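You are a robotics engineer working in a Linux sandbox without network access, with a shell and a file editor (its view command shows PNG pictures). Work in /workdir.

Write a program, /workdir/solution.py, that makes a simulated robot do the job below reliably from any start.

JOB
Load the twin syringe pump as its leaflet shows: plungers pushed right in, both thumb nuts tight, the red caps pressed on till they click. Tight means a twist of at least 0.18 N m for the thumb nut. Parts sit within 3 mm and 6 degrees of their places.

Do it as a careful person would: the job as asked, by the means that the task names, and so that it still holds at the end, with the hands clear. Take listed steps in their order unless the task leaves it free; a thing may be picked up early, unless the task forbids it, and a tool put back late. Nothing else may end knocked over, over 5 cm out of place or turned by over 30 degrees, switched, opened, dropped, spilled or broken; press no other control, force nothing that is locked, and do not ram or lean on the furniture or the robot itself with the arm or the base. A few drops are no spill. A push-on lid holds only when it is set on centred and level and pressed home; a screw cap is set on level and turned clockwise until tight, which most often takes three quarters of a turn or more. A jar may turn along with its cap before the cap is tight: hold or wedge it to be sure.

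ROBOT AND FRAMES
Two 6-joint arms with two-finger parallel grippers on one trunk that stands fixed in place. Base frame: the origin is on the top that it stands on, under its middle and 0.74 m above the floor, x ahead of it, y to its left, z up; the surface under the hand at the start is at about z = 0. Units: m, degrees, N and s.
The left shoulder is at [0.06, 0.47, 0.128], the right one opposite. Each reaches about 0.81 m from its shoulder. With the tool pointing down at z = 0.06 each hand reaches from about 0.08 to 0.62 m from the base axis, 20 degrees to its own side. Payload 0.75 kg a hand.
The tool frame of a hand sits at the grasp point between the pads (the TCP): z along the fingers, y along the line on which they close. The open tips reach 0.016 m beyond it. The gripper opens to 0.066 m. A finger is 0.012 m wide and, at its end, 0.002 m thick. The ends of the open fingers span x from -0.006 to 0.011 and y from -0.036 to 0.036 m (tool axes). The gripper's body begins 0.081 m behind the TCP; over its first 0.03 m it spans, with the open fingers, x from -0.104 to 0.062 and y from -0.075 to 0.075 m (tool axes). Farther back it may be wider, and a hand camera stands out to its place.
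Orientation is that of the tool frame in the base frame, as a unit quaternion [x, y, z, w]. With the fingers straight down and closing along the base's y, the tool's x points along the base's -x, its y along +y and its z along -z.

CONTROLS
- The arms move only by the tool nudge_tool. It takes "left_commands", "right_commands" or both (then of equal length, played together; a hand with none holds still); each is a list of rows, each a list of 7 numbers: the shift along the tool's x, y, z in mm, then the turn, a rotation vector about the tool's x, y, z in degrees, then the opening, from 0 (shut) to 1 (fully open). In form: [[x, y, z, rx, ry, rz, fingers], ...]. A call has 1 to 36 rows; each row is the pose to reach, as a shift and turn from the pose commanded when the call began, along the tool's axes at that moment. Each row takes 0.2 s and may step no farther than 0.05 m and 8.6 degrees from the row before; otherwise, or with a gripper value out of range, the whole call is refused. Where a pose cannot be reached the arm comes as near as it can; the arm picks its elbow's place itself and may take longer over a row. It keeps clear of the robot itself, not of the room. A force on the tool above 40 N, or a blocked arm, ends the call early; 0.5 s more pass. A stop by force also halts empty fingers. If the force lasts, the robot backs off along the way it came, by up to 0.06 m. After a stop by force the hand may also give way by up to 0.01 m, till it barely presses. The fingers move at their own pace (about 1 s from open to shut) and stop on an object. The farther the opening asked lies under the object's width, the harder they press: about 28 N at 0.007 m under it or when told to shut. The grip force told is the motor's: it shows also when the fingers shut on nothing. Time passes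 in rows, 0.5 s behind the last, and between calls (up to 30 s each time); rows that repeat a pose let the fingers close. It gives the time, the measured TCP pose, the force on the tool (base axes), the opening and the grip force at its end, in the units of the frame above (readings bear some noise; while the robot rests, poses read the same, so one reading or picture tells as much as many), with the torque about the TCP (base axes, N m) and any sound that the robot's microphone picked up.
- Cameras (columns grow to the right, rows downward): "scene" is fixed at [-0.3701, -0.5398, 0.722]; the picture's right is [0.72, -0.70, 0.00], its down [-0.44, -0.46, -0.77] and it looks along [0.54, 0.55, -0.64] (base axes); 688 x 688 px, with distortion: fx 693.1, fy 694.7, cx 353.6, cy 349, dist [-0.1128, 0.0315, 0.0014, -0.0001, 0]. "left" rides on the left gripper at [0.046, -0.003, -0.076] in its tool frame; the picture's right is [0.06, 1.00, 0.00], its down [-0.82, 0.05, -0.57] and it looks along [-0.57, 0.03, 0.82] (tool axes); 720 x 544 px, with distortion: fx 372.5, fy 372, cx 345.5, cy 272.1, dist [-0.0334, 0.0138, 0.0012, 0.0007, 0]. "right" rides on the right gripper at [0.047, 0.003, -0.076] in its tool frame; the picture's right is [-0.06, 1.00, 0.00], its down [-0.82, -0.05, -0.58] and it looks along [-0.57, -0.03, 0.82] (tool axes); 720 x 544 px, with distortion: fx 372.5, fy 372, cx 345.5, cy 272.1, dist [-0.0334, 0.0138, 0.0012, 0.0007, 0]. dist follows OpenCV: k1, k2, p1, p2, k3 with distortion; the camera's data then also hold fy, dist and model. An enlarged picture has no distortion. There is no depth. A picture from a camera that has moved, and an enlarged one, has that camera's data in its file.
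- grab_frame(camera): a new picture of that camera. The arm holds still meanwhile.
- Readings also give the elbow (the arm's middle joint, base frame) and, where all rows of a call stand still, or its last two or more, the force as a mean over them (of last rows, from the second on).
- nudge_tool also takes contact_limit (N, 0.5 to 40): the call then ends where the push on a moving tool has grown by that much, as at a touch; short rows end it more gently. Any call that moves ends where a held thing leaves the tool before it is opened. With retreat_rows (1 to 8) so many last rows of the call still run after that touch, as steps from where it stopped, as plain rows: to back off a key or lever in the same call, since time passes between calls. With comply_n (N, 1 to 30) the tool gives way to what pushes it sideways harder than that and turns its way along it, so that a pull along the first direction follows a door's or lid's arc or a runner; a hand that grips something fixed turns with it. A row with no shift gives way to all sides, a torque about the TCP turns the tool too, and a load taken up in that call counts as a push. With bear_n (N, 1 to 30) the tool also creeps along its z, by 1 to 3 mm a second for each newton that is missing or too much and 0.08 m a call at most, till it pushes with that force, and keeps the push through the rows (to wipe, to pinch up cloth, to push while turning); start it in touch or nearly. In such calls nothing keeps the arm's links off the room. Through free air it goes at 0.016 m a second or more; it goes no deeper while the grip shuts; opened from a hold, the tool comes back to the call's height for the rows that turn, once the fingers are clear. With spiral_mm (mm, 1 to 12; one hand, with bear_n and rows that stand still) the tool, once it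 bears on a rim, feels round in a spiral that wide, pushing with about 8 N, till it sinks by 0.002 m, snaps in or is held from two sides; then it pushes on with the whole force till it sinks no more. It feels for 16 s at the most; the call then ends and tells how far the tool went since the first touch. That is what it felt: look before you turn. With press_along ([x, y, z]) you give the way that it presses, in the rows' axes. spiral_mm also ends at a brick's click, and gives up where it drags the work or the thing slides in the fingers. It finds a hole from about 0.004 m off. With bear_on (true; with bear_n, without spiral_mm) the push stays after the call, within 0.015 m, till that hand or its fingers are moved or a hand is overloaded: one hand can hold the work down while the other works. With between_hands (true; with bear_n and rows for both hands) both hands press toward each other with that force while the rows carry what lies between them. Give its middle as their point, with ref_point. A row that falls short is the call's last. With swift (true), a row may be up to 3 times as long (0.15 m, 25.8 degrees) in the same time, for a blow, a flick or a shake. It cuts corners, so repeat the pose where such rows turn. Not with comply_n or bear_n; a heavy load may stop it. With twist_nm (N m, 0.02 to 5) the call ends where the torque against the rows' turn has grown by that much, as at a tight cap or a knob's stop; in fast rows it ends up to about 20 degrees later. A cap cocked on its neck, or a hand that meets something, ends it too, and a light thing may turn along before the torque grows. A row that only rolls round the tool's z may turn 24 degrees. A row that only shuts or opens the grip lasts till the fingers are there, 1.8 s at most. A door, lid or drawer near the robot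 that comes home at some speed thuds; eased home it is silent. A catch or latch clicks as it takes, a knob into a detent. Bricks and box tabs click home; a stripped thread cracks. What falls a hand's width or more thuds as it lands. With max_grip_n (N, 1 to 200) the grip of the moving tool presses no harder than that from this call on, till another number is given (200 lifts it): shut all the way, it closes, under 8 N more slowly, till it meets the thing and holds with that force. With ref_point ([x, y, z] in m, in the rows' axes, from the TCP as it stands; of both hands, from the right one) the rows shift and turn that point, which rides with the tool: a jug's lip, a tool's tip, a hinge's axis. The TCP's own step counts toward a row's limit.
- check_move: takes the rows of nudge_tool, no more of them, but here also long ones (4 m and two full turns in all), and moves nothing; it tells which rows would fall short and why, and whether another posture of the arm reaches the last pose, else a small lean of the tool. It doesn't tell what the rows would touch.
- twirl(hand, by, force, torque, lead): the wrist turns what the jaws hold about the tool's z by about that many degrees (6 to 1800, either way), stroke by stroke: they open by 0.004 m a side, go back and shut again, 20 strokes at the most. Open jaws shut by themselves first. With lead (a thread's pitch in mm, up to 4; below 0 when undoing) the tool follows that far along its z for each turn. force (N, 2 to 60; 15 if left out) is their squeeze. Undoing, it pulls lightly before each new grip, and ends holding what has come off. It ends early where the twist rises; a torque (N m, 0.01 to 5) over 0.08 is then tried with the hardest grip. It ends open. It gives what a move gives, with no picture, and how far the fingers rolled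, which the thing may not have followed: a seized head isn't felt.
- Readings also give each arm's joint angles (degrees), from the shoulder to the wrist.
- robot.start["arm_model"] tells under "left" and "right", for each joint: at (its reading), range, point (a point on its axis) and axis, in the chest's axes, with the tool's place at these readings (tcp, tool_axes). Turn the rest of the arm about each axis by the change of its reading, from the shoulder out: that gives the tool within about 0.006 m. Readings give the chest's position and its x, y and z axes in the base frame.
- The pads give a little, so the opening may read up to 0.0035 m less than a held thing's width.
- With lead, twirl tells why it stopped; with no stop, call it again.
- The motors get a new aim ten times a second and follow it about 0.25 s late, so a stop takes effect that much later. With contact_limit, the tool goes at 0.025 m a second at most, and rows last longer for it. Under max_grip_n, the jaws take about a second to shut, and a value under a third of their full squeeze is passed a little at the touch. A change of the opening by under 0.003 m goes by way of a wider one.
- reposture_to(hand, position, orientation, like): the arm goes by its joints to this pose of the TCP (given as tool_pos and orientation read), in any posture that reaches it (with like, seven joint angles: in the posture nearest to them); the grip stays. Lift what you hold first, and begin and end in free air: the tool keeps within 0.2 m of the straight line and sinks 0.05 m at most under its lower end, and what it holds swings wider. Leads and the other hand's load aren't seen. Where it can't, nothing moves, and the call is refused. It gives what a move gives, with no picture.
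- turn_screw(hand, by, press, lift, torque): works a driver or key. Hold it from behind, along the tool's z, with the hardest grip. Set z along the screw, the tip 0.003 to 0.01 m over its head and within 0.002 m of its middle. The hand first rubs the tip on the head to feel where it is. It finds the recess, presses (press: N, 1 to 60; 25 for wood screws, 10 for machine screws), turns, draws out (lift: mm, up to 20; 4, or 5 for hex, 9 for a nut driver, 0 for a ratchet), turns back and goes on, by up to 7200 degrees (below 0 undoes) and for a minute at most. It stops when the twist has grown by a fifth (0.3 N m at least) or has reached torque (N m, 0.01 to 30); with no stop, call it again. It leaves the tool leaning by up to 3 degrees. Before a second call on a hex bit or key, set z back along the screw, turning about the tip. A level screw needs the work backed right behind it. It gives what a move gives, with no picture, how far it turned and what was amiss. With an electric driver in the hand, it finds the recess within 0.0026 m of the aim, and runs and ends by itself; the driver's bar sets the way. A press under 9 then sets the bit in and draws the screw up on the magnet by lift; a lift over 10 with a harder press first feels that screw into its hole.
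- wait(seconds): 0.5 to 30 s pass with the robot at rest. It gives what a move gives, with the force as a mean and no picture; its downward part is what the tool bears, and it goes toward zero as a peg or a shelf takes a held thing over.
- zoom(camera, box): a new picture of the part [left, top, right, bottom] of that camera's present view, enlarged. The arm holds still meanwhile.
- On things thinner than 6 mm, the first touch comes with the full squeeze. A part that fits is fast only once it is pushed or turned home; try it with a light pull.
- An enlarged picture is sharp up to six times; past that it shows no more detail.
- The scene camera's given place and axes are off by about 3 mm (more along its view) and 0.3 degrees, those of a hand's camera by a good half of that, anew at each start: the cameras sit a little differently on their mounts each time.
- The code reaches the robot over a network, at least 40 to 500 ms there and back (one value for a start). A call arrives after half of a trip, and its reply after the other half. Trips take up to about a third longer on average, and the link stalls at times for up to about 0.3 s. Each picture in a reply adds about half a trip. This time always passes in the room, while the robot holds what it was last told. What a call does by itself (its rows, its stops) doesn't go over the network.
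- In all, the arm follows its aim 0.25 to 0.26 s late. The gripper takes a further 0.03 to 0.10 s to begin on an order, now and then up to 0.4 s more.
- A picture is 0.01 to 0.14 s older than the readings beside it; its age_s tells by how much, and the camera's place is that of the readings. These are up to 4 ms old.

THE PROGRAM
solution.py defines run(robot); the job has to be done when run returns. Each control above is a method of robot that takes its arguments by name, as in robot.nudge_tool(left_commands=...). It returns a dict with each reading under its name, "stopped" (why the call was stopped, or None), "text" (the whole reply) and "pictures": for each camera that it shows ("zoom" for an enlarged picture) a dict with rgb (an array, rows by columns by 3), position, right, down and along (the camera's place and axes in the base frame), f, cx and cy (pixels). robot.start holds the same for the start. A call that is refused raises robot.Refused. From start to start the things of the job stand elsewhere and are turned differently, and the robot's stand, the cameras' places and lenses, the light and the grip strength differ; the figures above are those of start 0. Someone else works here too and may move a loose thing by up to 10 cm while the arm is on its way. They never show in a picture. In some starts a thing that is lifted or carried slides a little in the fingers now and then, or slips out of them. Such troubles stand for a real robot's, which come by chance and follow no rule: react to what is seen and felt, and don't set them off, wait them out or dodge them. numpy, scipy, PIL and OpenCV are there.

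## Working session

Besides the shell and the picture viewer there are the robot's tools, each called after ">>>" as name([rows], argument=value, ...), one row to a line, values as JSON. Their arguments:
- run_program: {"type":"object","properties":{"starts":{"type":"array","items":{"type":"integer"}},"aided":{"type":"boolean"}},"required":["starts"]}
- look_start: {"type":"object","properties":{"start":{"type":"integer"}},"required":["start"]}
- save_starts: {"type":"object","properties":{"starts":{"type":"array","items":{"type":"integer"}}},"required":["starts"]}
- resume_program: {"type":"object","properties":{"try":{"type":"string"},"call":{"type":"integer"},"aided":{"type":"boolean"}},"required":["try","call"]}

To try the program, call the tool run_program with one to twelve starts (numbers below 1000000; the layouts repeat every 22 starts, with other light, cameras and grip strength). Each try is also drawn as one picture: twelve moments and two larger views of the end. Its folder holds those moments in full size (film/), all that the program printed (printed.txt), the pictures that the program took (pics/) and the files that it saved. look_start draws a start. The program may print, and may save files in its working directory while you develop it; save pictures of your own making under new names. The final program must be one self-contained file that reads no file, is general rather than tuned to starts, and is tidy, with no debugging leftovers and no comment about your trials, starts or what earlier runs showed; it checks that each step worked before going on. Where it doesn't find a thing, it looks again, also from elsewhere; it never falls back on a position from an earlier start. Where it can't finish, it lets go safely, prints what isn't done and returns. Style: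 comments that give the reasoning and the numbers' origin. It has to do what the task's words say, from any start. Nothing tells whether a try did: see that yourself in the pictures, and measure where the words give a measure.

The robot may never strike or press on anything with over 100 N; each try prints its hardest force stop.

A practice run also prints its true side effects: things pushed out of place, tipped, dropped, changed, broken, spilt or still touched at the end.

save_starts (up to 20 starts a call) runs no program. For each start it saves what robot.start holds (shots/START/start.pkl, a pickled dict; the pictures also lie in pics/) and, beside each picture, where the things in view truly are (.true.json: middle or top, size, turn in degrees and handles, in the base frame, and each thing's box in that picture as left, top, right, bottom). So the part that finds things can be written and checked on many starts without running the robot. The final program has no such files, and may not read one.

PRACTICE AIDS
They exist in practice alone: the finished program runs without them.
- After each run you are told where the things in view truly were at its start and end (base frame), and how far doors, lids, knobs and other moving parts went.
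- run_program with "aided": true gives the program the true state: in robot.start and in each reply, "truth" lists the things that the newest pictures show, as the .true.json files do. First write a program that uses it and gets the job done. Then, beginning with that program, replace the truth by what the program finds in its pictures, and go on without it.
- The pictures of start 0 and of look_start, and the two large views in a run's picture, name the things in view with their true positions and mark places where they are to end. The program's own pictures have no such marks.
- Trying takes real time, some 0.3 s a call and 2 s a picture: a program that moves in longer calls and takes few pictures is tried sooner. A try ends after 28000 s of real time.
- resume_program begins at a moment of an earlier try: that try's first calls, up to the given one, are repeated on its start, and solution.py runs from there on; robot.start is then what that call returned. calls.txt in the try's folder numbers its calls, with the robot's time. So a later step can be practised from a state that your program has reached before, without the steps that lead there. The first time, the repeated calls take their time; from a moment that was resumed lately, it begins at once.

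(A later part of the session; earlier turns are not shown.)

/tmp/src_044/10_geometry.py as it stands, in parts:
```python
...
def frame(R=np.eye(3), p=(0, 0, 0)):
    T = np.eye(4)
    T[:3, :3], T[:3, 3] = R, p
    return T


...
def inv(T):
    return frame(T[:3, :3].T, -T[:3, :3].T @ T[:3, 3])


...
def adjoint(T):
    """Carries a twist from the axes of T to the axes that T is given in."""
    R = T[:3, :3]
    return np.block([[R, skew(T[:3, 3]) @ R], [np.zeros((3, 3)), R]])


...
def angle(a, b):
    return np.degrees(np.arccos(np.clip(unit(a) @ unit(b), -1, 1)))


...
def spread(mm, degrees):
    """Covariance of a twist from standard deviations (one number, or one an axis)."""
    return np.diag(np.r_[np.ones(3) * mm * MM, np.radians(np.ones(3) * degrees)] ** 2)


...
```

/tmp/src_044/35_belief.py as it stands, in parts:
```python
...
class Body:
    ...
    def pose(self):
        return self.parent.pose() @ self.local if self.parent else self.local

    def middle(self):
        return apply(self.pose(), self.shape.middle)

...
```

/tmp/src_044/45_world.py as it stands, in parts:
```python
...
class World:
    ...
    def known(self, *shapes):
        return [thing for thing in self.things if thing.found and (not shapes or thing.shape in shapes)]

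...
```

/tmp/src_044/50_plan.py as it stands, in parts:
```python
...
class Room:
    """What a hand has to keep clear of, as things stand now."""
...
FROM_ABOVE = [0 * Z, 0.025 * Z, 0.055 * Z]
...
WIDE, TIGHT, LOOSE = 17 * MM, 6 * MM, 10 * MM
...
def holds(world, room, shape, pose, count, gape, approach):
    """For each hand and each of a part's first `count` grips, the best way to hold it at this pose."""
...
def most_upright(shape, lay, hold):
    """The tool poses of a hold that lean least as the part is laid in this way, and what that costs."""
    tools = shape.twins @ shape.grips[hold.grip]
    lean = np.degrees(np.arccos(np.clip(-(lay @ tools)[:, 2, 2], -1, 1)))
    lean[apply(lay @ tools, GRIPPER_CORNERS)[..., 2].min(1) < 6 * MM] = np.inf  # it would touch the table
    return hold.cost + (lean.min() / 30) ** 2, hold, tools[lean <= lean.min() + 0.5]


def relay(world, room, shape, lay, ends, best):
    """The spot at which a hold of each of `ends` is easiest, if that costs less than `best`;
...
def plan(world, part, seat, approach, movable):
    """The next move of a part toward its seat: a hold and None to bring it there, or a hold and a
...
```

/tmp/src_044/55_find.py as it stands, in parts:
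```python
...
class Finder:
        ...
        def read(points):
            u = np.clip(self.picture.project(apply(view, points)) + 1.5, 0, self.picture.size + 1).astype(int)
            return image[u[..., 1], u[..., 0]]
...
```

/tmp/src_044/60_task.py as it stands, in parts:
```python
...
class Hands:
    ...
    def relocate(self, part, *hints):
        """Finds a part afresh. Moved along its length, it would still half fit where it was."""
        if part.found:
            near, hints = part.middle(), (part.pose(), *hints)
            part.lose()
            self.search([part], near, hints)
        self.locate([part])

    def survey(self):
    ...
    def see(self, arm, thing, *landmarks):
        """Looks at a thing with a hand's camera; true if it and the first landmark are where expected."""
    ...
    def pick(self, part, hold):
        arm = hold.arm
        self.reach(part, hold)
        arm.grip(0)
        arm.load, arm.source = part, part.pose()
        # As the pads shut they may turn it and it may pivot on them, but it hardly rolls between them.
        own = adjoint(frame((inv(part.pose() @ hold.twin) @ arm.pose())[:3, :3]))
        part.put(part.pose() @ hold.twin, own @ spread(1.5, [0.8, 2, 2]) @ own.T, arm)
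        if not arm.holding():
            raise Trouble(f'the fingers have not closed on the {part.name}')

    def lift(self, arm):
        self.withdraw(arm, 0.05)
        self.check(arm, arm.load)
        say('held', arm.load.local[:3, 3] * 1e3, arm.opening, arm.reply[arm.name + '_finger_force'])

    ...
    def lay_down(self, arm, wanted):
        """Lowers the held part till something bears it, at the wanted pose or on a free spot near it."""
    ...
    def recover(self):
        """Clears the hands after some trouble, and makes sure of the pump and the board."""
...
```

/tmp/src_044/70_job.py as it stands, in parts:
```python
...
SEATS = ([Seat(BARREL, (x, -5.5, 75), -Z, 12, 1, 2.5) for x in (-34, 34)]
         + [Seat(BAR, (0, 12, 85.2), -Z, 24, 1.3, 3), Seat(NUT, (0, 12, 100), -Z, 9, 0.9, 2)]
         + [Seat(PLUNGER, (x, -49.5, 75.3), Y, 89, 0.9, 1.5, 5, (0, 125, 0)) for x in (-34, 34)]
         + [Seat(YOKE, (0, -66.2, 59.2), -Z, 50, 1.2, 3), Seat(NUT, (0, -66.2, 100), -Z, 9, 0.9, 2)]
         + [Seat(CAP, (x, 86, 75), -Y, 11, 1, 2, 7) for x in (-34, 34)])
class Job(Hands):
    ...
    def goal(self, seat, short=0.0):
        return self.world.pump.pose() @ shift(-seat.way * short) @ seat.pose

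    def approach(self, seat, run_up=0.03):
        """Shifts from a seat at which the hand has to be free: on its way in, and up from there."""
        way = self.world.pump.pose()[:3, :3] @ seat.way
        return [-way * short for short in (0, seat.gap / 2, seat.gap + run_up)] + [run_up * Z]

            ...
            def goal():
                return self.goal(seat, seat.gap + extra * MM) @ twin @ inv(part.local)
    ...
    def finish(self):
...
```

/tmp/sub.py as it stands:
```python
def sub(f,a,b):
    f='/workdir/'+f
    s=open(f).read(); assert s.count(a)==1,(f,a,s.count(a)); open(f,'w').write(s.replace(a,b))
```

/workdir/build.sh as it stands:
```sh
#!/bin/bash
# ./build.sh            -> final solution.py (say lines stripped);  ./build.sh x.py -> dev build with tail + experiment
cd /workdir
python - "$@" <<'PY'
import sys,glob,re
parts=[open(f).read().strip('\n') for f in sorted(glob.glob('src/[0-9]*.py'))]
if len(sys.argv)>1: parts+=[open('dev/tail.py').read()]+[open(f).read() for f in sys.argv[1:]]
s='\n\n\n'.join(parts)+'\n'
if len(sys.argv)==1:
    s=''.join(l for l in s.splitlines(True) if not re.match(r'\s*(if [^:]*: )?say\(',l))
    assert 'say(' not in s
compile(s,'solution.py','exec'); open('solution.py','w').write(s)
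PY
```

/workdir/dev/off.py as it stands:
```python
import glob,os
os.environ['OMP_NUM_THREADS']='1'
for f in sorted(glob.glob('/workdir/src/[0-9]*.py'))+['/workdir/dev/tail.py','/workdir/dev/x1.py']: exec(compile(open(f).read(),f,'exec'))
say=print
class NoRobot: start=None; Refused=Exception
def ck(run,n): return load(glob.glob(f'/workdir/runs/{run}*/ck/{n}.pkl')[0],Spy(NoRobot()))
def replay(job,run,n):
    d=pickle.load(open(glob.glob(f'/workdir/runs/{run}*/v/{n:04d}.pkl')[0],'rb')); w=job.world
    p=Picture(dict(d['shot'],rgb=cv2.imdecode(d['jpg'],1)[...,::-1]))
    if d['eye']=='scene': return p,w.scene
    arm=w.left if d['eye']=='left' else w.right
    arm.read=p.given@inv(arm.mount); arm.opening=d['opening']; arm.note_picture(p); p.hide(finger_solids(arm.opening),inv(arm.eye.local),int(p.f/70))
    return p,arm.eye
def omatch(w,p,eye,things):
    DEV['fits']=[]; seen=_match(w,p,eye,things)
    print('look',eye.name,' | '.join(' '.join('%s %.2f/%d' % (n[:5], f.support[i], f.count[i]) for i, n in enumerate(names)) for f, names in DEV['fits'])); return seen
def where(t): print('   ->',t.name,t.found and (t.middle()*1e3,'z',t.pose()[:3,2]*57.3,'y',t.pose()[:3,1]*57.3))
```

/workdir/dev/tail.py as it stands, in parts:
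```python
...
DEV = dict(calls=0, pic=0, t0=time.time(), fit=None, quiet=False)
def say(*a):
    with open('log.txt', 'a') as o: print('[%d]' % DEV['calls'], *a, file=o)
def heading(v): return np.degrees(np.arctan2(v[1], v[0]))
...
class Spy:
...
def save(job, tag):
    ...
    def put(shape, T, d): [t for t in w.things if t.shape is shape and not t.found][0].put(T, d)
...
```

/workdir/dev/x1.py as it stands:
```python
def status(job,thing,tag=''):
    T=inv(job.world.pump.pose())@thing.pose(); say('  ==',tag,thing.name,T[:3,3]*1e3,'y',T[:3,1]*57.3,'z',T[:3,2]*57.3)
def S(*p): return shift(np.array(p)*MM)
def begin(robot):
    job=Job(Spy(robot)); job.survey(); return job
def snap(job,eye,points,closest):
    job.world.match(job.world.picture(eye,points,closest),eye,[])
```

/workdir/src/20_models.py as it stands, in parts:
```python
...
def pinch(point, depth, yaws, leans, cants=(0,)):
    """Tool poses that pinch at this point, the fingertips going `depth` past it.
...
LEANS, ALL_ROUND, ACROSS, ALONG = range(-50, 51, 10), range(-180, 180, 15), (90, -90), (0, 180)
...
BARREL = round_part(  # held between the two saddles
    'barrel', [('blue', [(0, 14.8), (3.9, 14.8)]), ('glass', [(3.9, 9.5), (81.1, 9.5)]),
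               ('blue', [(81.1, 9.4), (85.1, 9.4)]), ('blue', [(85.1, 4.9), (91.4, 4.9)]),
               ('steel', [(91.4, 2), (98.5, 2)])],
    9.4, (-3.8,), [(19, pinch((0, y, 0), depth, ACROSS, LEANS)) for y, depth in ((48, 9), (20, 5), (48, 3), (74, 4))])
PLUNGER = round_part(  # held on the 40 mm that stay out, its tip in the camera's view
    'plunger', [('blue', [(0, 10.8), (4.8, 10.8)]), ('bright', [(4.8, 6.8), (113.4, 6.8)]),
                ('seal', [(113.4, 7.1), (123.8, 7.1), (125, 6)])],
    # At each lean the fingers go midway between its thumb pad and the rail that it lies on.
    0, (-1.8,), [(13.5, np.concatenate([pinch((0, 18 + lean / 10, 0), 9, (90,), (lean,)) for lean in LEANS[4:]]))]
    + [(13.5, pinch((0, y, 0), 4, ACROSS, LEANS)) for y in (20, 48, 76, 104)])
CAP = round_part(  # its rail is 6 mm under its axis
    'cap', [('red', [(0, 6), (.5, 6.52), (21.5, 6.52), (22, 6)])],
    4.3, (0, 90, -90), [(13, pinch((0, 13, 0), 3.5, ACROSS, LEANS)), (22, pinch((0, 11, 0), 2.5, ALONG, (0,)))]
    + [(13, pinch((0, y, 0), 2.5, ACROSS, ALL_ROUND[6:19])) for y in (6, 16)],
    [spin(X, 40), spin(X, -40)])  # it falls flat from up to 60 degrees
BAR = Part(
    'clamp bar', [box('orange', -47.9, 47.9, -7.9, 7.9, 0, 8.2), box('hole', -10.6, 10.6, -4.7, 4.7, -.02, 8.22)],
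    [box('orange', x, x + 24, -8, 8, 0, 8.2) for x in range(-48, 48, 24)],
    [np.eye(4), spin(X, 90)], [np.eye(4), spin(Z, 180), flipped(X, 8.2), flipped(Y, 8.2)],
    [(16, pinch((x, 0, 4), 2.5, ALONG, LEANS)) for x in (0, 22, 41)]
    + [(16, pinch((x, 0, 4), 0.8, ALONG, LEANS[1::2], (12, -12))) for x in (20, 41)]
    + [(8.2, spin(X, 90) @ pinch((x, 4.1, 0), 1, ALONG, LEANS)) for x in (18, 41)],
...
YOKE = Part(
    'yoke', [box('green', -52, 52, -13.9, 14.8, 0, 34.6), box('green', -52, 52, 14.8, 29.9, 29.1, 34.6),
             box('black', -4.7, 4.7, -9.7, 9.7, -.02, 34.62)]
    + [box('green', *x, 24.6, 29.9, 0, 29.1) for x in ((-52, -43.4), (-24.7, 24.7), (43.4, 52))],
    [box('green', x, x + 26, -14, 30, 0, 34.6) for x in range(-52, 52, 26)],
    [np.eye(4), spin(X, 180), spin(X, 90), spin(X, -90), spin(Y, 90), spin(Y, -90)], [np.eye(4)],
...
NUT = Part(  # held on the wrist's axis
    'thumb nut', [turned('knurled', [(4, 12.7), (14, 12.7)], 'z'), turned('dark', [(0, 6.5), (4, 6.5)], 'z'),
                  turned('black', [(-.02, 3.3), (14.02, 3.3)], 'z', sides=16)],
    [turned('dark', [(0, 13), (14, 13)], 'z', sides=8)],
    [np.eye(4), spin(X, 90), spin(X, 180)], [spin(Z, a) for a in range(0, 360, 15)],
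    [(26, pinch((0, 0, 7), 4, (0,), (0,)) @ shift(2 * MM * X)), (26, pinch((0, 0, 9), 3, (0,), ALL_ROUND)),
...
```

```bash
cd /workdir/dev && cat > /tmp/e3.py <<'EOF'
from sub import sub
sub('src/20_models.py',"pinch((x, 0, 4), 0.8, ALONG, LEANS[1::2], (12, -12))","pinch((x, 0, 4), 1.3, ALONG, LEANS[1::2], (12, -12))")
sub('src/60_task.py','''        # As the pads shut they may turn it and it may pivot on them, but it hardly rolls between them.
        own = adjoint(frame((inv(part.pose() @ hold.twin) @ arm.pose())[:3, :3]))
        part.put(part.pose() @ hold.twin, own @ spread(1.5, [0.8, 2, 2]) @ own.T, arm)
''','''        # As the pads shut they may turn it and it may pivot on them; it rolls only if they are canted to it.
        own = adjoint(frame((inv(part.pose() @ hold.twin) @ arm.pose())[:3, :3]))
        roll = np.degrees(np.arccos(np.abs(part.shape.grips[hold.grip, :3, 1]).max())) / 2
        part.put(part.pose() @ hold.twin, own @ spread(1.5, [0.8 + roll, 2, 2 + roll]) @ own.T, arm)
''')
EOF
PYTHONPATH=. python /tmp/e3.py; cat x7.py; sed -n 1,66p tail.py; sed -n 92,140p tail.py; python - <<'EOF'
exec(open('/workdir/dev/off.py').read())
for s in (BARREL,PLUNGER,CAP,BAR,YOKE,NUT):
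    v=np.abs(s.grips[:,:3,1]).max(1); print(s.name,len(v),v.max()-1,np.unique(np.degrees(np.arccos(np.minimum(v,1))).round(1)))
EOF
```

```text
# drop lab: the job without tightening, with one or two drops at each seat
import random
_run=run; _step=Job.step; _go=Hands.go
NUT_TRAVEL=0
Job.tighten=lambda *a:None
def go_(s,arm,pose):
    k=len(s.done)
    if arm.load and k in DEV['plan'] and random.random()<.7 and not DEV.get('recovering'):
        DEV['plan'].remove(k); path=route(s.world,arm,pose); cut=random.randrange(1,len(path)+1)
        arm.travel(path[:cut]); say('DROP',arm.load.name,'row',cut,'of',len(path),'at',arm.load.middle()*1e3)
        arm.grip(arm.width+.008); arm.grip(0)
        DEV['tries'][k]=0; s.troubles.clear()
        raise Trouble('test drop')
    _go(s,arm,pose)
Hands.go=go_
_recover=Hands.recover
def recover_(s):
    DEV['recovering']=True
    try: _recover(s)
    finally: DEV['recovering']=False
Hands.recover=recover_
def truth(tag,name):
    r=DEV['robot'].grab_frame(camera='scene'); key={'barrel':'barrel','cap':'tip cap','yoke':'yoke'}.get(name,name)
    say('TRUTH',tag,[(np.round(np.array(t['centre'])*1e3).tolist(),t.get('yaw'),t.get('tilt')) for t in r.get('truth',[]) if key in t['name']])
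_relocate=Hands.relocate
def relocate_(s,part,*h):
    truth('before',part.name); _relocate(s,part,*h); T=part.pose(); say('RELOCATED',part.name,part.middle()*1e3,'up in its axes',T[2,:3]*100)
Hands.relocate=relocate_
def step_(s):
    k=len(s.done); DEV['tries'][k]+=1
    if DEV['calls']>1500: DEV['plan']=[]; raise Trouble('dev cap')
    if DEV['tries'][k]>3 or (k in (4,8) and 0 in DEV['skipped']) or (k in (5,9) and 1 in DEV['skipped']):
        say('SKIP seat',k); DEV['skipped'].append(k)
        part=s.troubled or s.choose(SEATS[k]); s.recover(); s.done.append(part); s.troubled=None; return
    save(s,'seat %d %s'%(k,SEATS[k].shape.name)); _step(s)
Job.step=step_
_review=Job.review
def review_(s,part):
    if set(DEV['skipped'])&{0,1}: s.recover(); s.relocate(part,s.goal(SEATS[len(s.done)]))
    else: _review(s,part)
Job.review=review_
def run(robot):
    random.seed(str(robot.start['left_tool_pos'])+SEED)
    DEV['plan']=[0,1,2,2,3,3,4,5,6,6,7,7,8,9]; DEV['tries']=collections.Counter(); DEV['skipped']=[]; DEV['robot']=Spy(robot)
    try: _run(DEV['robot'])
    except Exception:
        import traceback; say('CRASH',traceback.format_exc()); raise
    say('END')
SEED='b'

# ======================================================================= DEV TAIL
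import sys, os, time, pickle
sys.path.insert(0, '/workdir/dev')
np.set_printoptions(precision=1, suppress=True, linewidth=170)
DEV = dict(calls=0, pic=0, t0=time.time(), fit=None, quiet=False)
def say(*a):
    with open('log.txt', 'a') as o: print('[%d]' % DEV['calls'], *a, file=o)
def heading(v): return np.degrees(np.arctan2(v[1], v[0]))
World.left=property(lambda s:s.arms[0]); World.right=property(lambda s:s.arms[1])
class Spy:
    def __init__(s, robot): s._r = robot; s.start = robot.start; s.Refused = robot.Refused
    def __getattr__(s, n):
        f = getattr(s._r, n)
        def g(**k):
            r = f(**k); DEV['calls'] += 1; DEV['last'] = r
            with open('replies.txt', 'a') as o: o.write('--- %d %s %s\n%s\n' % (DEV['calls'], n, {a: b for a, b in k.items() if 'commands' not in a}, r['text']))
            if r.get('stopped'): say('STOPPED', n, r['stopped'])
            for l in r['text'].split('\n'):
                if 'sound' in l or 'heard' in l: say('SOUND', l)
            return r
        return g
def draw(fit, gap=3):
    pic = fit.picture; im = pic.rgb.copy(); im[pic.hidden > 0] = im[pic.hidden > 0] // 4 * 3 + np.uint8([20, 0, 20])
    try:
        e = Edges(pic, fit.placed(), list(range(len(fit.things))), gap); u, _ = fit.linearise(e)
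        for p, s in zip(u, e.signed): cv2.circle(im, tuple(np.round(p).astype(int)), 0, (255, 0, 255) if s else (0, 255, 255), 1)
    except Exception as x: pass
    return im
U6 = np.r_[1e3, 1e3, 1e3, 57.3, 57.3, 57.3]
_fit, _match, _picture = World.fit, World.match, World.picture
def fit_(s, *a, **k):
    r = _fit(s, *a, **k); DEV['fit'] = r[0]; DEV['fits'].append((r[0], [t.name for t in a[2]])); return r
def picture_(s, eye, *a, **k):
    p = _picture(s, eye, *a, **k); os.makedirs('v', exist_ok=True)
    DEV['shot'] = DEV['last']['pictures']['zoom']
    return p
def match_(s, picture, eye, things, *a, **k):
    DEV['fits'] = []; t = time.time(); b = {x: inv(eye.pose()) @ x.pose() for x in s.known()}; e0 = eye.pose()
    seen = _match(s, picture, eye, things, *a, **k)
    txt = ' | '.join(' '.join('%s %.2f/%d' % (n[:5], f.support[i], f.count[i]) for i, n in enumerate(names)) for f, names in DEV['fits'])
    say('look', eye.name, txt, 'cam', step_between(e0, eye.pose()) * U6, '%.1fs' % (time.time() - t))
    if DEV['fits']: cv2.imwrite('v/%04d.jpg' % DEV['calls'], draw(DEV['fit'])[..., ::-1], [cv2.IMWRITE_JPEG_QUALITY, 92])
    with open('v/%04d.pkl' % DEV['calls'], 'wb') as o:
        sh = {k: v for k, v in DEV['shot'].items() if k != 'rgb'}
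        pickle.dump(dict(shot=sh, jpg=cv2.imencode('.jpg', picture.rgb[..., ::-1], [cv2.IMWRITE_JPEG_QUALITY, 97, cv2.IMWRITE_JPEG_SAMPLING_FACTOR, cv2.IMWRITE_JPEG_SAMPLING_FACTOR_444])[1], eye=eye.name, cam=eye.pose(), mount=eye.local,
            opening=eye.parent.opening if eye.parent else None, angles=eye.parent.angles if eye.parent else None,
            things=[(x.name, inv(eye.pose()) @ x.pose(), b.get(x), x in seen, x.parent.name if x.parent else None) for x in s.known()]), o)
    return seen
DEV['fits'] = []
World.fit, World.match, World.picture = fit_, match_, picture_
SHAPES = {k: v for k, v in globals().items() if isinstance(v, Shape)}
CLASSES = {k: v for k, v in globals().items() if isinstance(v, type) and v.__module__ == Shape.__module__}
def save(job, tag):
    class P(pickle.Pickler):
        def persistent_id(s, o):
            if isinstance(o, Spy): return 'robot'
            if o is job.setbacks: return 'setbacks'
            if isinstance(o, Shape): return [k for k, v in SHAPES.items() if v is o][0]
            if isinstance(o, type) and CLASSES.get(o.__name__) is o: return 'class ' + o.__name__
    os.makedirs('ck', exist_ok=True)
    w = job.world
    for a in w.arms: a.reply = {k: v for k, v in a.reply.items() if k != 'pictures'}
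    with open('ck/%d.pkl' % DEV['calls'], 'wb') as o: P(o).dump((job, {k: v for k, v in w.robot.start.items()} if not os.path.exists('ck/start') else None))
    if not os.path.exists('ck/start'): open('ck/start', 'w').write(str(DEV['calls']))
    say('CHECKPOINT', tag)
_send=Arm.send
def send_(s,aims,**k):
    aims=list(aims); b=(s.aim,s.angles); r=_send(s,aims,**k)
    w=np.r_[s.reply[s.name+'_force'],s.reply[s.name+'_ft_torque']]
    with open('joints.pkl','ab') as o: pickle.dump(dict(call=DEV['calls'],arm=s.name,aim0=b[0],q0=b[1],aims=np.array(aims),q=s.angles,tau=-np.degrees(s.jacobian(np.zeros(3)).T@w),load=s.load and s.load.name,stop=r,tag=DEV.get('tag')),o)
    return r
Arm.send=send_
barrel 88 0.0 [0.]
plunger 95 0.0 [0.]
cap 76 0.0 [0.]
clamp bar 150 0.0 [ 0. 12.]
yoke 446 0.0 [0.]
thumb nut 31 0.0 [0.]
```

```bash
cd /workdir/dev && cat > /tmp/e4.py <<'EOF'
from sub import sub
sub('src/60_task.py','''np.degrees(np.arccos(np.abs(part.shape.grips[hold.grip, :3, 1]).max())) / 2''','''angle(np.eye(3), np.abs(part.shape.grips[hold.grip, :3, 1])).min() / 2''')
EOF
PYTHONPATH=. python /tmp/e4.py; cat > x9.py <<'EOF'
# canted pinch lab
import random
def truth(tag,key):
    r=DEV['robot'].grab_frame(camera='scene')
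    say('TRUTH',tag,[(np.round(np.array(t['centre'])*1e3).tolist(),t.get('yaw'),t.get('tilt')) for t in r.get('truth',[]) if key in t['name']])
def run(robot):
    random.seed(1); DEV['robot']=Spy(robot); job=Job(DEV['robot']); job.survey(); job.surveyed=True; save(job,'seat 0 barrel'); w=job.world; bar=w.known(BAR)[0]
    say('BAR',bar.middle()*1e3,heading(bar.pose()[:3,0]),bar.pose()[2,:3]*57.3)
    say('PLAN'); plan(w,bar,job.goal(SEATS[2]),job.approach(SEATS[2]),True)
    for k in range(5):
        try:
            room=Room(w,bar)
            H=sorted([h for h in holds(w,room,BAR,bar.pose(),len(BAR.grips),TIGHT,FROM_ABOVE) if 66<=h.grip<106],key=lambda h:h.cost)
            h=H[0 if k==0 else random.randrange(min(len(H),12))]
            cost,spot,_=relay(w,room,BAR,BAR.lays[0],[[h]],1e3)
            say('TAKE',h.arm.name,h.grip,'%.1f %.1f'%(h.cost,cost),spot[:3,3]*1e3)
            job.pick(bar,h); say('nominal',bar.local[:3,:3].ravel()*57.3,h.arm.opening); truth('gripped','clamp'); job.lift(h.arm); say('lifted ',bar.local[:3,:3].ravel()*57.3); truth('lifted','clamp')
            job.lay_down(h.arm,spot); truth('laid','clamp')
            if not job.see(h.arm,bar): job.relocate(bar)
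            say('BAR',bar.middle()*1e3,heading(bar.pose()[:3,0]),bar.pose()[2,:3]*57.3)
        except Trouble as t:
            say('TROUBLE',t); job.recover(); job.relocate(bar)
    job.finish(); say('END')
EOF
cd .. && ./build.sh dev/x1.py dev/x9.py
```

```text
(no output)
```

>>> run_program(starts=[17,39,13,61], aided=true)

```text
start 17: the program crashed; ended at 49 s after 26 calls; force stops 0; side effects: none; picture: runs/047_start17/film.png
truly, at the start (base frame, m): syringe pump middle [0.18, 0.12, 0.056], turned -90.0 degrees; syringe barrel middle [0.08, -0.114, 0.029], turned -94.0 degrees; plunger middle [0.185, -0.116, 0.029], turned -93.0 degrees; syringe barrel middle [0.13, -0.113, 0.029], turned -93.0 degrees; plunger middle [0.235, -0.116, 0.029], turned -76.0 degrees; clamp bar middle [0.052, -0.327, 0.015], turned -93.0 degrees; pusher yoke middle [0.208, -0.381, 0.025], turned 15.0 degrees; tip cap middle [0.08, -0.225, 0.029], turned 0.0 degrees; thumb nut middle [0.181, -0.234, 0.017], turned 20.0 degrees; tip cap middle [0.125, -0.225, 0.029], turned 0.0 degrees; thumb nut middle [0.297, -0.284, 0.007], turned 176.0 degrees; blue collection tube middle [0.311, -0.552, 0.043], turned -90.0 degrees; red collection tube middle [0.355, -0.552, 0.043], turned -90.0 degrees; yellow collection tube middle [0.267, -0.552, 0.043], turned -90.0 degrees; extraction cartridge middle [0.313, -0.599, 0.043], turned -90.0 degrees; extraction cartridge middle [0.355, -0.598, 0.043], turned -90.0 degrees
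truly, at the end (base frame, m): syringe pump middle [0.18, 0.12, 0.056], turned -90.0 degrees; syringe barrel middle [0.08, -0.114, 0.029], turned -94.0 degrees; plunger middle [0.185, -0.116, 0.029], turned -93.0 degrees; syringe barrel middle [0.13, -0.113, 0.029], turned -93.0 degrees; plunger middle [0.235, -0.116, 0.029], turned -76.0 degrees; clamp bar middle [0.052, -0.327, 0.015], turned -93.0 degrees; tip cap middle [0.08, -0.225, 0.029], turned 0.0 degrees; thumb nut middle [0.181, -0.234, 0.017], turned 20.0 degrees; tip cap middle [0.125, -0.225, 0.029], turned 0.0 degrees; thumb nut middle [0.297, -0.284, 0.007], turned 176.0 degrees; parts board middle [0.16, -0.205, 0.013], turned -90.0 degrees; yellow collection tube middle [0.267, -0.552, 0.043], turned -90.0 degrees; syringe pump leaflet middle [0.434, -0.036, 0.133], turned -88.0 degrees; blue collection tube middle [0.311, -0.552, 0.043], turned -90.0 degrees; extraction cartridge middle [0.269, -0.599, 0.043], turned -90.0 degrees; red collection tube middle [0.355, -0.552, 0.043], turned -90.0 degrees
Traceback (most recent call last):
  File "solution.py", line 2378, in run
    say('TAKE',h.arm.name,h.grip,'%.1f %.1f'%(h.cost,cost),spot[:3,3]*1e3)
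                                                           ~~~~^^^^^^
TypeError: 'NoneType' object is not subscriptable

start 39: the program crashed; ended at 48 s after 28 calls; force stops 0; side effects: none; picture: runs/047_start39/film.png
truly, at the start (base frame, m): syringe pump middle [0.18, 0.12, 0.056], turned -90.0 degrees; syringe barrel middle [0.08, -0.114, 0.029], turned -94.0 degrees; plunger middle [0.185, -0.116, 0.029], turned -93.0 degrees; syringe barrel middle [0.13, -0.113, 0.029], turned -93.0 degrees; plunger middle [0.235, -0.116, 0.029], turned -76.0 degrees; clamp bar middle [0.052, -0.327, 0.015], turned -93.0 degrees; pusher yoke middle [0.208, -0.381, 0.025], turned 15.0 degrees; tip cap middle [0.08, -0.225, 0.029], turned 0.0 degrees; thumb nut middle [0.181, -0.234, 0.017], turned 20.0 degrees; tip cap middle [0.125, -0.225, 0.029], turned 0.0 degrees; thumb nut middle [0.297, -0.284, 0.007], turned 176.0 degrees; red collection tube middle [0.355, -0.552, 0.043], turned -90.0 degrees; green collection tube middle [0.399, -0.552, 0.043], turned -90.0 degrees; blue collection tube middle [0.311, -0.552, 0.043], turned -90.0 degrees; extraction cartridge middle [0.355, -0.598, 0.043], turned -90.0 degrees; vacuum gauge middle [0.449, -0.552, 0.03], turned -90.0 degrees
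truly, at the end (base frame, m): syringe pump middle [0.18, 0.12, 0.056], turned -90.0 degrees; syringe barrel middle [0.08, -0.114, 0.029], turned -94.0 degrees; plunger middle [0.185, -0.116, 0.029], turned -93.0 degrees; syringe barrel middle [0.13, -0.113, 0.029], turned -93.0 degrees; plunger middle [0.235, -0.116, 0.029], turned -76.0 degrees; clamp bar middle [0.052, -0.327, 0.015], turned -93.0 degrees; pusher yoke middle [0.208, -0.381, 0.025], turned 15.0 degrees; tip cap middle [0.08, -0.225, 0.029], turned 0.0 degrees; thumb nut middle [0.181, -0.234, 0.017], turned 20.0 degrees; tip cap middle [0.125, -0.225, 0.029], turned 0.0 degrees; thumb nut middle [0.297, -0.284, 0.007], turned 176.0 degrees; parts board middle [0.16, -0.205, 0.013], turned -90.0 degrees; syringe pump leaflet middle [0.434, -0.036, 0.133], turned -88.0 degrees; red collection tube middle [0.355, -0.552, 0.043], turned -90.0 degrees; extraction cartridge middle [0.313, -0.599, 0.043], turned -90.0 degrees; parts holder middle [0.359, -0.576, 0.016], turned -90.0 degrees
Traceback (most recent call last):
  File "solution.py", line 2378, in run
    say('TAKE',h.arm.name,h.grip,'%.1f %.1f'%(h.cost,cost),spot[:3,3]*1e3)
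                                                           ~~~~^^^^^^
TypeError: 'NoneType' object is not subscriptable

start 13: the program ran to its end; ended at 304 s after 202 calls; force stops 0; side effects: none; picture: runs/047_start13/film.png
truly, at the start (base frame, m): syringe pump middle [0.18, 0.12, 0.056], turned -90.0 degrees; syringe barrel middle [0.08, -0.114, 0.029], turned -95.0 degrees; plunger middle [0.185, -0.117, 0.029], turned -105.0 degrees; syringe barrel middle [0.13, -0.114, 0.029], turned -94.0 degrees; plunger middle [0.235, -0.117, 0.029], turned -83.0 degrees; clamp bar middle [0.075, -0.283, 0.015], turned 119.0 degrees; pusher yoke middle [0.309, -0.329, 0.022], turned 172.0 degrees; tip cap middle [0.08, -0.225, 0.029], turned 0.0 degrees; thumb nut middle [0.163, -0.217, 0.017], turned 35.0 degrees; tip cap middle [0.125, -0.225, 0.029], turned 0.0 degrees; thumb nut middle [0.286, -0.191, 0.007], turned 48.0 degrees; parts board middle [0.16, -0.205, 0.013], turned -90.0 degrees; blue collection tube middle [0.311, -0.552, 0.043], turned -90.0 degrees; yellow collection tube middle [0.267, -0.552, 0.043], turned -90.0 degrees; red collection tube middle [0.355, -0.552, 0.043], turned -90.0 degrees; green collection tube middle [0.399, -0.552, 0.043], turned -90.0 degrees
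truly, at the end (base frame, m): syringe pump middle [0.18, 0.12, 0.056], turned -90.0 degrees; syringe barrel middle [0.08, -0.113, 0.029], turned -90.0 degrees; plunger middle [0.185, -0.116, 0.029], turned -93.0 degrees; syringe barrel middle [0.13, -0.113, 0.029], turned -90.0 degrees; plunger middle [0.235, -0.116, 0.029], turned -96.0 degrees; clamp bar middle [0.212, -0.113, 0.03], turned 180.0 degrees; pusher yoke middle [0.309, -0.329, 0.022], turned 172.0 degrees; tip cap middle [0.08, -0.225, 0.029], turned 0.0 degrees; thumb nut middle [0.163, -0.217, 0.017], turned 35.0 degrees; tip cap middle [0.125, -0.225, 0.029], turned 0.0 degrees; thumb nut middle [0.286, -0.191, 0.007], turned 48.0 degrees; blue collection tube middle [0.311, -0.552, 0.043], turned -90.0 degrees; red collection tube middle [0.355, -0.552, 0.043], turned -90.0 degrees; yellow collection tube middle [0.267, -0.552, 0.043], turned -90.0 degrees; extraction cartridge middle [0.313, -0.599, 0.043], turned -90.0 degrees; extraction cartridge middle [0.355, -0.598, 0.043], turned -90.0 degrees

start 61: the program ran to its end; ended at 313 s after 220 calls; force stops 0; side effects: none; picture: runs/047_start61/film.png
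truly, at the start (base frame, m): syringe pump middle [0.18, 0.12, 0.056], turned -90.0 degrees; syringe barrel middle [0.08, -0.114, 0.029], turned -94.0 degrees; plunger middle [0.185, -0.117, 0.029], turned -93.0 degrees; syringe barrel middle [0.13, -0.114, 0.029], turned -93.0 degrees; plunger middle [0.235, -0.117, 0.029], turned -76.0 degrees; clamp bar middle [0.052, -0.327, 0.015], turned -93.0 degrees; pusher yoke middle [0.208, -0.381, 0.025], turned 15.0 degrees; tip cap middle [0.08, -0.225, 0.029], turned 0.0 degrees; thumb nut middle [0.181, -0.234, 0.017], turned 20.0 degrees; tip cap middle [0.125, -0.225, 0.029], turned 0.0 degrees; thumb nut middle [0.297, -0.284, 0.007], turned 176.0 degrees; yellow collection tube middle [0.267, -0.552, 0.043], turned -90.0 degrees; blue collection tube middle [0.311, -0.552, 0.043], turned -90.0 degrees; red collection tube middle [0.355, -0.552, 0.043], turned -90.0 degrees; extraction cartridge middle [0.269, -0.599, 0.043], turned -90.0 degrees; extraction cartridge middle [0.313, -0.599, 0.043], turned -90.0 degrees
truly, at the end (base frame, m): syringe pump middle [0.18, 0.12, 0.056], turned -90.0 degrees; syringe barrel middle [0.08, -0.114, 0.029], turned -90.0 degrees; plunger middle [0.185, -0.116, 0.029], turned -74.0 degrees; syringe barrel middle [0.13, -0.114, 0.029], turned -90.0 degrees; plunger middle [0.235, -0.116, 0.029], turned -72.0 degrees; clamp bar middle [0.21, -0.112, 0.03], turned 180.0 degrees; pusher yoke middle [0.208, -0.381, 0.025], turned 15.0 degrees; tip cap middle [0.08, -0.225, 0.029], turned 0.0 degrees; thumb nut middle [0.181, -0.234, 0.017], turned 20.0 degrees; tip cap middle [0.125, -0.225, 0.029], turned 0.0 degrees; thumb nut middle [0.297, -0.284, 0.007], turned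 176.0 degrees; blue collection tube middle [0.311, -0.552, 0.043], turned -90.0 degrees; red collection tube middle [0.355, -0.552, 0.043], turned -90.0 degrees; extraction cartridge middle [0.313, -0.599, 0.043], turned -90.0 degrees; yellow collection tube middle [0.267, -0.552, 0.043], turned -90.0 degrees; extraction cartridge middle [0.355, -0.598, 0.043], turned -90.0 degrees
```

```bash
cd /workdir; for s in 17 39 13 61; do echo == $s; grep -E "BAR|PLAN|plan|TAKE|nominal|lifted|TRUTH|TROUBLE|STOPPED|held" runs/047_start$s/log.txt | cut -c1-200; done
```

```text
== 17
[26] BAR [  54.6 -329.1   14.9] -3.1002635354944243 [ 2.6  2.3 57.2]
[26] PLAN
== 39
[28] BAR [  49.7 -326.3   15.1] -3.1593471477786275 [ 0.2  2.2 57.3]
[28] PLAN
[28] plan clamp bar cost 17.7 right grip 88 gape 6 [295.  20.   0.   0.   0.   1.]
== 13
[24] BAR [  75.3 -285.4   15.1] -151.10837870894068 [-0.1 -0.1 57.3]
[24] PLAN
[24] plan clamp bar cost 4.5 right grip 5 gape 17 [310.   0.   0.   0.   0.   1.]
[24] TAKE right 101 2.7 8.7 [ 210.3 -117.1   25.2]
[38] nominal [ 57.3   0.2   0.2   0.3 -56.1 -11.7   0.1  11.7 -56.1] 0.015
[39] TRUTH gripped [([74.0, -282.0, 19.0], 119.0, 13)]
[41] held [-39.3   0.4  14.9] 0.015 25.5
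[41] lifted  [ 57.2  -0.4   3.9  -0.1 -57.2  -3.4   3.9   3.4 -57.1]
[42] TRUTH lifted [([75.0, -284.0, 68.0], 119.0, 13)]
[55] TRUTH laid [([210.0, -115.0, 30.0], -180.0, 0)]
[56] BAR [ 211.9 -117.2   30.6] -90.00539303727525 [ 0.2 -0.2 57.3]
[56] TAKE right 101 2.7 8.7 [ 211.4 -116.5   25.2]
[76] nominal [ 57.3   0.2   0.1   0.2 -56.1 -11.8   0.1  11.8 -56.1] 0.015
[77] TRUTH gripped [([209.0, -116.0, 32.0], -180.0, 14)]
[79] held [-39.8   0.2  15.2] 0.015 24.9
[79] lifted  [ 57.3  -0.2   0.9  -0.2 -57.3   1.2   0.8  -1.2 -57.3]
[80] TRUTH lifted [([209.0, -115.0, 82.0], -180.0, 14)]
[92] TRUTH laid [([211.0, -114.0, 30.0], -180.0, 0)]
[93] BAR [ 212.4 -116.4   30.5] -90.03066026930274 [ 0.4 -0.  57.3]
[93] TAKE left 102 3.2 10.5 [ 211.7 -116.7   25. ]
[113] nominal [ 53.7  -4.3 -19.6  -0.  -56.   12.2 -20.  -11.4 -52.5] 0.015
[114] TRUTH gripped [([210.0, -113.0, 33.0], 179.0, 9)]
[116] held [-35.5  -0.7  32.4] 0.015 24.8
[116] lifted  [ 55.1  -0.7 -15.6   0.5 -57.1   4.2 -15.6  -4.1 -55. ]
[117] TRUTH lifted [([208.0, -112.0, 76.0], 179.0, 8)]
[132] TRUTH laid [([211.0, -119.0, 30.0], -179.0, 0)]
[133] BAR [ 212.5 -120.9   30.6] 90.51263651060161 [ 0.3  0.1 57.3]
[133] TAKE right 101 2.4 8.4 [ 211.8 -117.4   25. ]
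[150] nominal [ 57.3   0.   -0.3  -0.  -56.  -12.1  -0.3  12.1 -56. ] 0.0148
[151] TRUTH gripped [([210.0, -119.0, 35.0], -179.0, 15)]
[153] held [-39.8   0.9  12.6] 0.0147 25.0
[153] lifted  [ 57.2  -0.5   3.5  -0.3 -57.2  -3.5   3.5   3.4 -57.1]
[154] TRUTH lifted [([209.0, -122.0, 82.0], -179.0, 14)]
[166] TRUTH laid [([212.0, -112.0, 30.0], 179.0, 0)]
[167] BAR [ 213.8 -115.1   30.9] -90.70246735566298 [ 0.6  0.1 57.3]
[167] TAKE right 71 2.8 8.8 [ 211.7 -117.2   25. ]
[182] nominal [-57.3   0.2   0.2   0.2  56.1 -11.9  -0.3 -11.9 -56.1] 0.0157
[183] TRUTH gripped [([213.0, -112.0, 30.0], 179.0, 2)]
[185] held [21.9  0.5 18.4] 0.0149 24.7
[185] lifted  [-57.3  -0.2   0.4  -0.2  57.2  -3.6  -0.4  -3.6 -57.2]
[186] TRUTH lifted [([215.0, -114.0, 78.0], 179.0, 9)]
[199] TRUTH laid [([212.0, -113.0, 30.0], 180.0, 0)]
[200] BAR [ 213.4 -115.8   30.4] 89.46647018896755 [-0.4 -0.  57.3]
== 61
[38] BAR [  51.2 -324.6   14.8] -2.9170388966266416 [-0.   0.5 57.3]
[38] PLAN
[38] TAKE right 88 3.3 10.3 [ 370. -360.    0.]
[55] nominal [-54.   -4.1  18.7  -0.   56.   12.2 -19.1  11.5 -52.8] 0.015
[56] TRUTH gripped [([52.0, -327.0, 16.0], -93.0, 10)]
[58] held [41.  -1.1 31.3] 0.015 33.4
[58] lifted  [-54.5  -1.5  17.6   0.4  57.    5.9 -17.6   5.8 -54.2]
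[59] TRUTH lifted [([50.0, -325.0, 65.0], -93.0, 10)]
[73] TRUTH laid [([368.0, -364.0, 5.0], 89.0, 0)]
[74] BAR [ 371.3 -360.5    4.6] -0.567824039401514 [-0.  -0.  57.3]
[74] TAKE right 70 3.1 9.7 [ 370. -360.    0.]
[112] TROUBLE the fingers do not get round the clamp bar
[121] TAKE right 98 3.6 10.6 [ 400. -360.    0.]
[134] nominal [ 53.8   4.   19.4  -0.4 -55.9  12.7  19.8 -12.  -52.4] 0.0153
[135] TRUTH gripped [([368.0, -363.0, 5.0], 90.0, 1)]
[137] held [-37.4  -0.3   6.2] 0.0149 33.0
[137] lifted  [ 53.8   1.5  19.6  -0.5 -57.    5.8  19.7  -5.6 -53.5]
[138] TRUTH lifted [([367.0, -362.0, 52.0], 90.0, 8)]
[150] TRUTH laid [([398.0, -365.0, 5.0], 89.0, 0)]
[151] BAR [ 399.4 -361.3    4.9] 179.682085577731 [ 0.4  0.1 57.3]
[151] TAKE right 80 2.9 9.5 [ 400. -360.    0.]
[169] nominal [ 57.3   0.1   0.2   0.  -56.   12.1   0.2 -12.1 -56. ] 0.0162
[170] TRUTH gripped [([397.0, -368.0, 5.0], 90.0, 1)]
[172] held [-17.9  -0.1  16.6] 0.015 32.8
[172] lifted  [ 57.3  -0.1   0.2  -0.1 -57.3   2.2   0.2  -2.2 -57.3]
[173] TRUTH lifted [([393.0, -370.0, 51.0], 90.0, 12)]
[185] TRUTH laid [([398.0, -365.0, 5.0], 89.0, 0)]
[186] BAR [ 400.6 -361.     4.9] 179.62082631490452 [ 0.1  0.  57.3]
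[186] TAKE right 81 3.3 9.2 [ 207.8 -109.6   25. ]
[201] nominal [ 57.3   0.3  -0.3   0.2 -56.1 -11.7  -0.3  11.7 -56.1] 0.0153
[202] TRUTH gripped [([399.0, -364.0, 5.0], 89.0, 4)]
[204] held [-17.4   0.4  18.8] 0.015 33.4
[204] lifted  [ 57.3   0.1  -0.3   0.1 -57.1  -4.6  -0.3   4.6 -57.1]
[205] TRUTH lifted [([397.0, -365.0, 51.0], 89.0, 7)]
[217] TRUTH laid [([210.0, -112.0, 30.0], 180.0, 0)]
[218] BAR [ 208.  -106.4   29.9] -90.03191342528774 [ 0.3  0.1 57.3]
```

```bash
cd /workdir/dev && cat > /tmp/t29.py <<'EOF'
exec(open('/workdir/dev/off.py').read())
import time
np.set_printoptions(precision=1, suppress=True, linewidth=200)
for r,n in (('047_start17',26),('047_start61',38),('047_start39',28)):
    job=ck(r,n); w=job.world; seat=SEATS[2]; bar=w.known(BAR)[0]
    print(r,bar.middle()*1e3,w.right.errors[:9]+w.right.errors[9:])
    room=Room(w,bar)
    gives=holds(w,room,BAR,job.goal(seat),BAR.seating,LOOSE,job.approach(seat))
    print('gives',[(h.arm.name[0],int(h.grip),round(h.cost,1)) for h in gives])
    for mg in (.006,0):
        H=sorted(holds(w,Room(w,bar,margin=mg),BAR,bar.pose(),len(BAR.grips),TIGHT,FROM_ABOVE),key=lambda h:h.cost)
        print(mg,[(h.arm.name[0],int(h.grip),round(h.cost,1)) for h in H])
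    lay=BAR.lays[0]
    print([(int(h.grip),round(c,1),len(t)) for c,h,t in sorted((most_upright(BAR,lay,h) for h in H),key=lambda c:c[0])])
    for h in H:
        t=time.time(); c,s,_=relay(w,room,BAR,lay,[[h]],1e3); c2,s2,_=relay(w,room,BAR,lay,[[h],gives],1e3)
        print(h.grip,'%.1f %.1f'%(c,c2),None if s is None else s[:3,3]*1e3,None if s2 is None else s2[:3,3]*1e3,'%.1f'%(time.time()-t))
EOF
python /tmp/t29.py
```

```text
047_start17 [  54.6 -329.1   14.9] [-0.7 -0.2 -0.   1.9 -0.   0.1  0.  -0.   0. ]
gives [('l', 0, np.float64(7.0)), ('l', 1, np.float64(3.6)), ('l', 2, np.float64(1.7)), ('l', 3, np.float64(0.7)), ('l', 4, np.float64(0.3)), ('l', 5, np.float64(0.3)), ('l', 6, np.float64(0.5)), ('l', 7, np.float64(1.0)), ('l', 8, np.float64(2.2)), ('l', 9, np.float64(4.2)), ('l', 10, np.float64(7.8)), ('l', 11, np.float64(7.0)), ('l', 12, np.float64(3.6)), ('l', 13, np.float64(1.7)), ('l', 14, np.float64(0.7)), ('l', 15, np.float64(0.3)), ('l', 16, np.float64(0.3)), ('l', 17, np.float64(0.5)), ('l', 18, np.float64(1.0)), ('l', 19, np.float64(2.2)), ('l', 20, np.float64(4.2)), ('l', 21, np.float64(7.8))]
0.006 [('r', 103, np.float64(4.7)), ('r', 86, np.float64(6.2)), ('r', 64, np.float64(7.0)), ('r', 105, np.float64(7.3))]
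0 [('r', 103, np.float64(4.7)), ('r', 86, np.float64(6.0)), ('r', 64, np.float64(7.0)), ('r', 105, np.float64(7.3))]
[(103, np.float64(5.3), 2), (64, np.float64(8.7), 2), (105, np.float64(9.2), 2), (86, np.float64(inf), 4)]
103 1000.0 1000.0 None None 2.4
86 1000.0 1000.0 None None 0.0
64 15.1 1000.0 [ 400. -360.    0.] None 2.1
105 1000.0 1000.0 None None 1.1
047_start61 [  51.2 -324.6   14.8] [ 0.2  0.2 -0.4  1.8 -0.3  1.   0.  -0.  -0. ]
gives [('l', 0, np.float64(7.1)), ('l', 1, np.float64(3.6)), ('l', 2, np.float64(1.7)), ('l', 3, np.float64(0.7)), ('l', 4, np.float64(0.3)), ('l', 5, np.float64(0.3)), ('l', 6, np.float64(0.5)), ('l', 7, np.float64(1.1)), ('l', 8, np.float64(2.2)), ('l', 9, np.float64(4.3)), ('l', 10, np.float64(7.8)), ('l', 11, np.float64(7.1)), ('l', 12, np.float64(3.6)), ('l', 13, np.float64(1.7)), ('l', 14, np.float64(0.7)), ('l', 15, np.float64(0.3)), ('l', 16, np.float64(0.3)), ('l', 17, np.float64(0.5)), ('l', 18, np.float64(1.1)), ('l', 19, np.float64(2.2)), ('l', 20, np.float64(4.3)), ('l', 21, np.float64(7.8))]
0.006 [('r', 88, np.float64(3.3)), ('r', 45, np.float64(3.7)), ('r', 103, np.float64(3.8)), ('r', 64, np.float64(4.9)), ('r', 86, np.float64(6.0)), ('r', 66, np.float64(6.4)), ('r', 85, np.float64(7.1)), ('r', 105, np.float64(7.1)), ('r', 65, np.float64(8.5)), ('r', 43, np.float64(10.9))]
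0 [('r', 88, np.float64(3.3)), ('r', 45, np.float64(3.7)), ('r', 103, np.float64(3.8)), ('r', 64, np.float64(4.9)), ('r', 86, np.float64(6.0)), ('r', 66, np.float64(6.4)), ('r', 85, np.float64(7.1)), ('r', 105, np.float64(7.1)), ('r', 65, np.float64(8.5)), ('r', 43, np.float64(10.9))]
[(88, np.float64(3.9), 2), (103, np.float64(4.4), 2), (45, np.float64(5.5), 2), (64, np.float64(6.7), 2), (85, np.float64(9.0), 2), (105, np.float64(9.1), 2), (86, np.float64(inf), 4), (66, np.float64(inf), 4), (65, np.float64(inf), 4), (43, np.float64(inf), 4)]
88 10.3 1000.0 [ 370. -360.    0.] None 2.6
45 10.5 1000.0 [ 370. -420.    0.] None 2.2
103 1000.0 1000.0 None None 2.8
64 13.1 1000.0 [ 400. -360.    0.] None 2.4
86 1000.0 1000.0 None None 0.0
66 1000.0 1000.0 None None 0.0
85 1000.0 1000.0 None None 1.8
105 1000.0 1000.0 None None 1.9
65 1000.0 1000.0 None None 0.0
43 1000.0 1000.0 None None 0.0
047_start39 [  49.7 -326.3   15.1] [-0.4 -0.2 -0.1  2.  -0.2  0.5 -0.  -0.   0. ]
gives [('l', 0, np.float64(7.1)), ('l', 1, np.float64(3.6)), ('l', 2, np.float64(1.7)), ('l', 3, np.float64(0.7)), ('l', 4, np.float64(0.3)), ('l', 5, np.float64(0.3)), ('l', 6, np.float64(0.5)), ('l', 7, np.float64(1.0)), ('l', 8, np.float64(2.2)), ('l', 9, np.float64(4.3)), ('l', 10, np.float64(7.8)), ('l', 11, np.float64(7.1)), ('l', 12, np.float64(3.6)), ('l', 13, np.float64(1.7)), ('l', 14, np.float64(0.7)), ('l', 15, np.float64(0.3)), ('l', 16, np.float64(0.3)), ('l', 17, np.float64(0.5)), ('l', 18, np.float64(1.0)), ('l', 19, np.float64(2.2)), ('l', 20, np.float64(4.3)), ('l', 21, np.float64(7.8))]
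0.006 [('r', 103, np.float64(3.3)), ('r', 88, np.float64(3.6)), ('r', 45, np.float64(4.2)), ('r', 64, np.float64(5.1)), ('r', 86, np.float64(5.4)), ('r', 105, np.float64(6.6)), ('r', 85, np.float64(6.9))]
0 [('r', 103, np.float64(3.3)), ('r', 88, np.float64(3.6)), ('r', 45, np.float64(4.2)), ('r', 64, np.float64(5.1)), ('r', 86, np.float64(5.4)), ('r', 105, np.float64(6.6)), ('r', 85, np.float64(6.9))]
[(103, np.float64(3.9), 2), (88, np.float64(4.2), 2), (45, np.float64(6.0), 2), (64, np.float64(6.9), 2), (105, np.float64(8.5), 2), (85, np.float64(8.8), 2), (86, np.float64(inf), 4)]
103 1000.0 1000.0 None None 2.4
88 10.6 13.7 [ 340. -360.    0.] [295.  20.   0.] 2.4
45 11.0 1000.0 [ 370. -420.    0.] None 1.9
64 13.3 1000.0 [ 400. -360.    0.] None 2.2
86 1000.0 1000.0 None None 0.0
105 1000.0 1000.0 None None 1.3
85 1000.0 1000.0 None None 1.3
```

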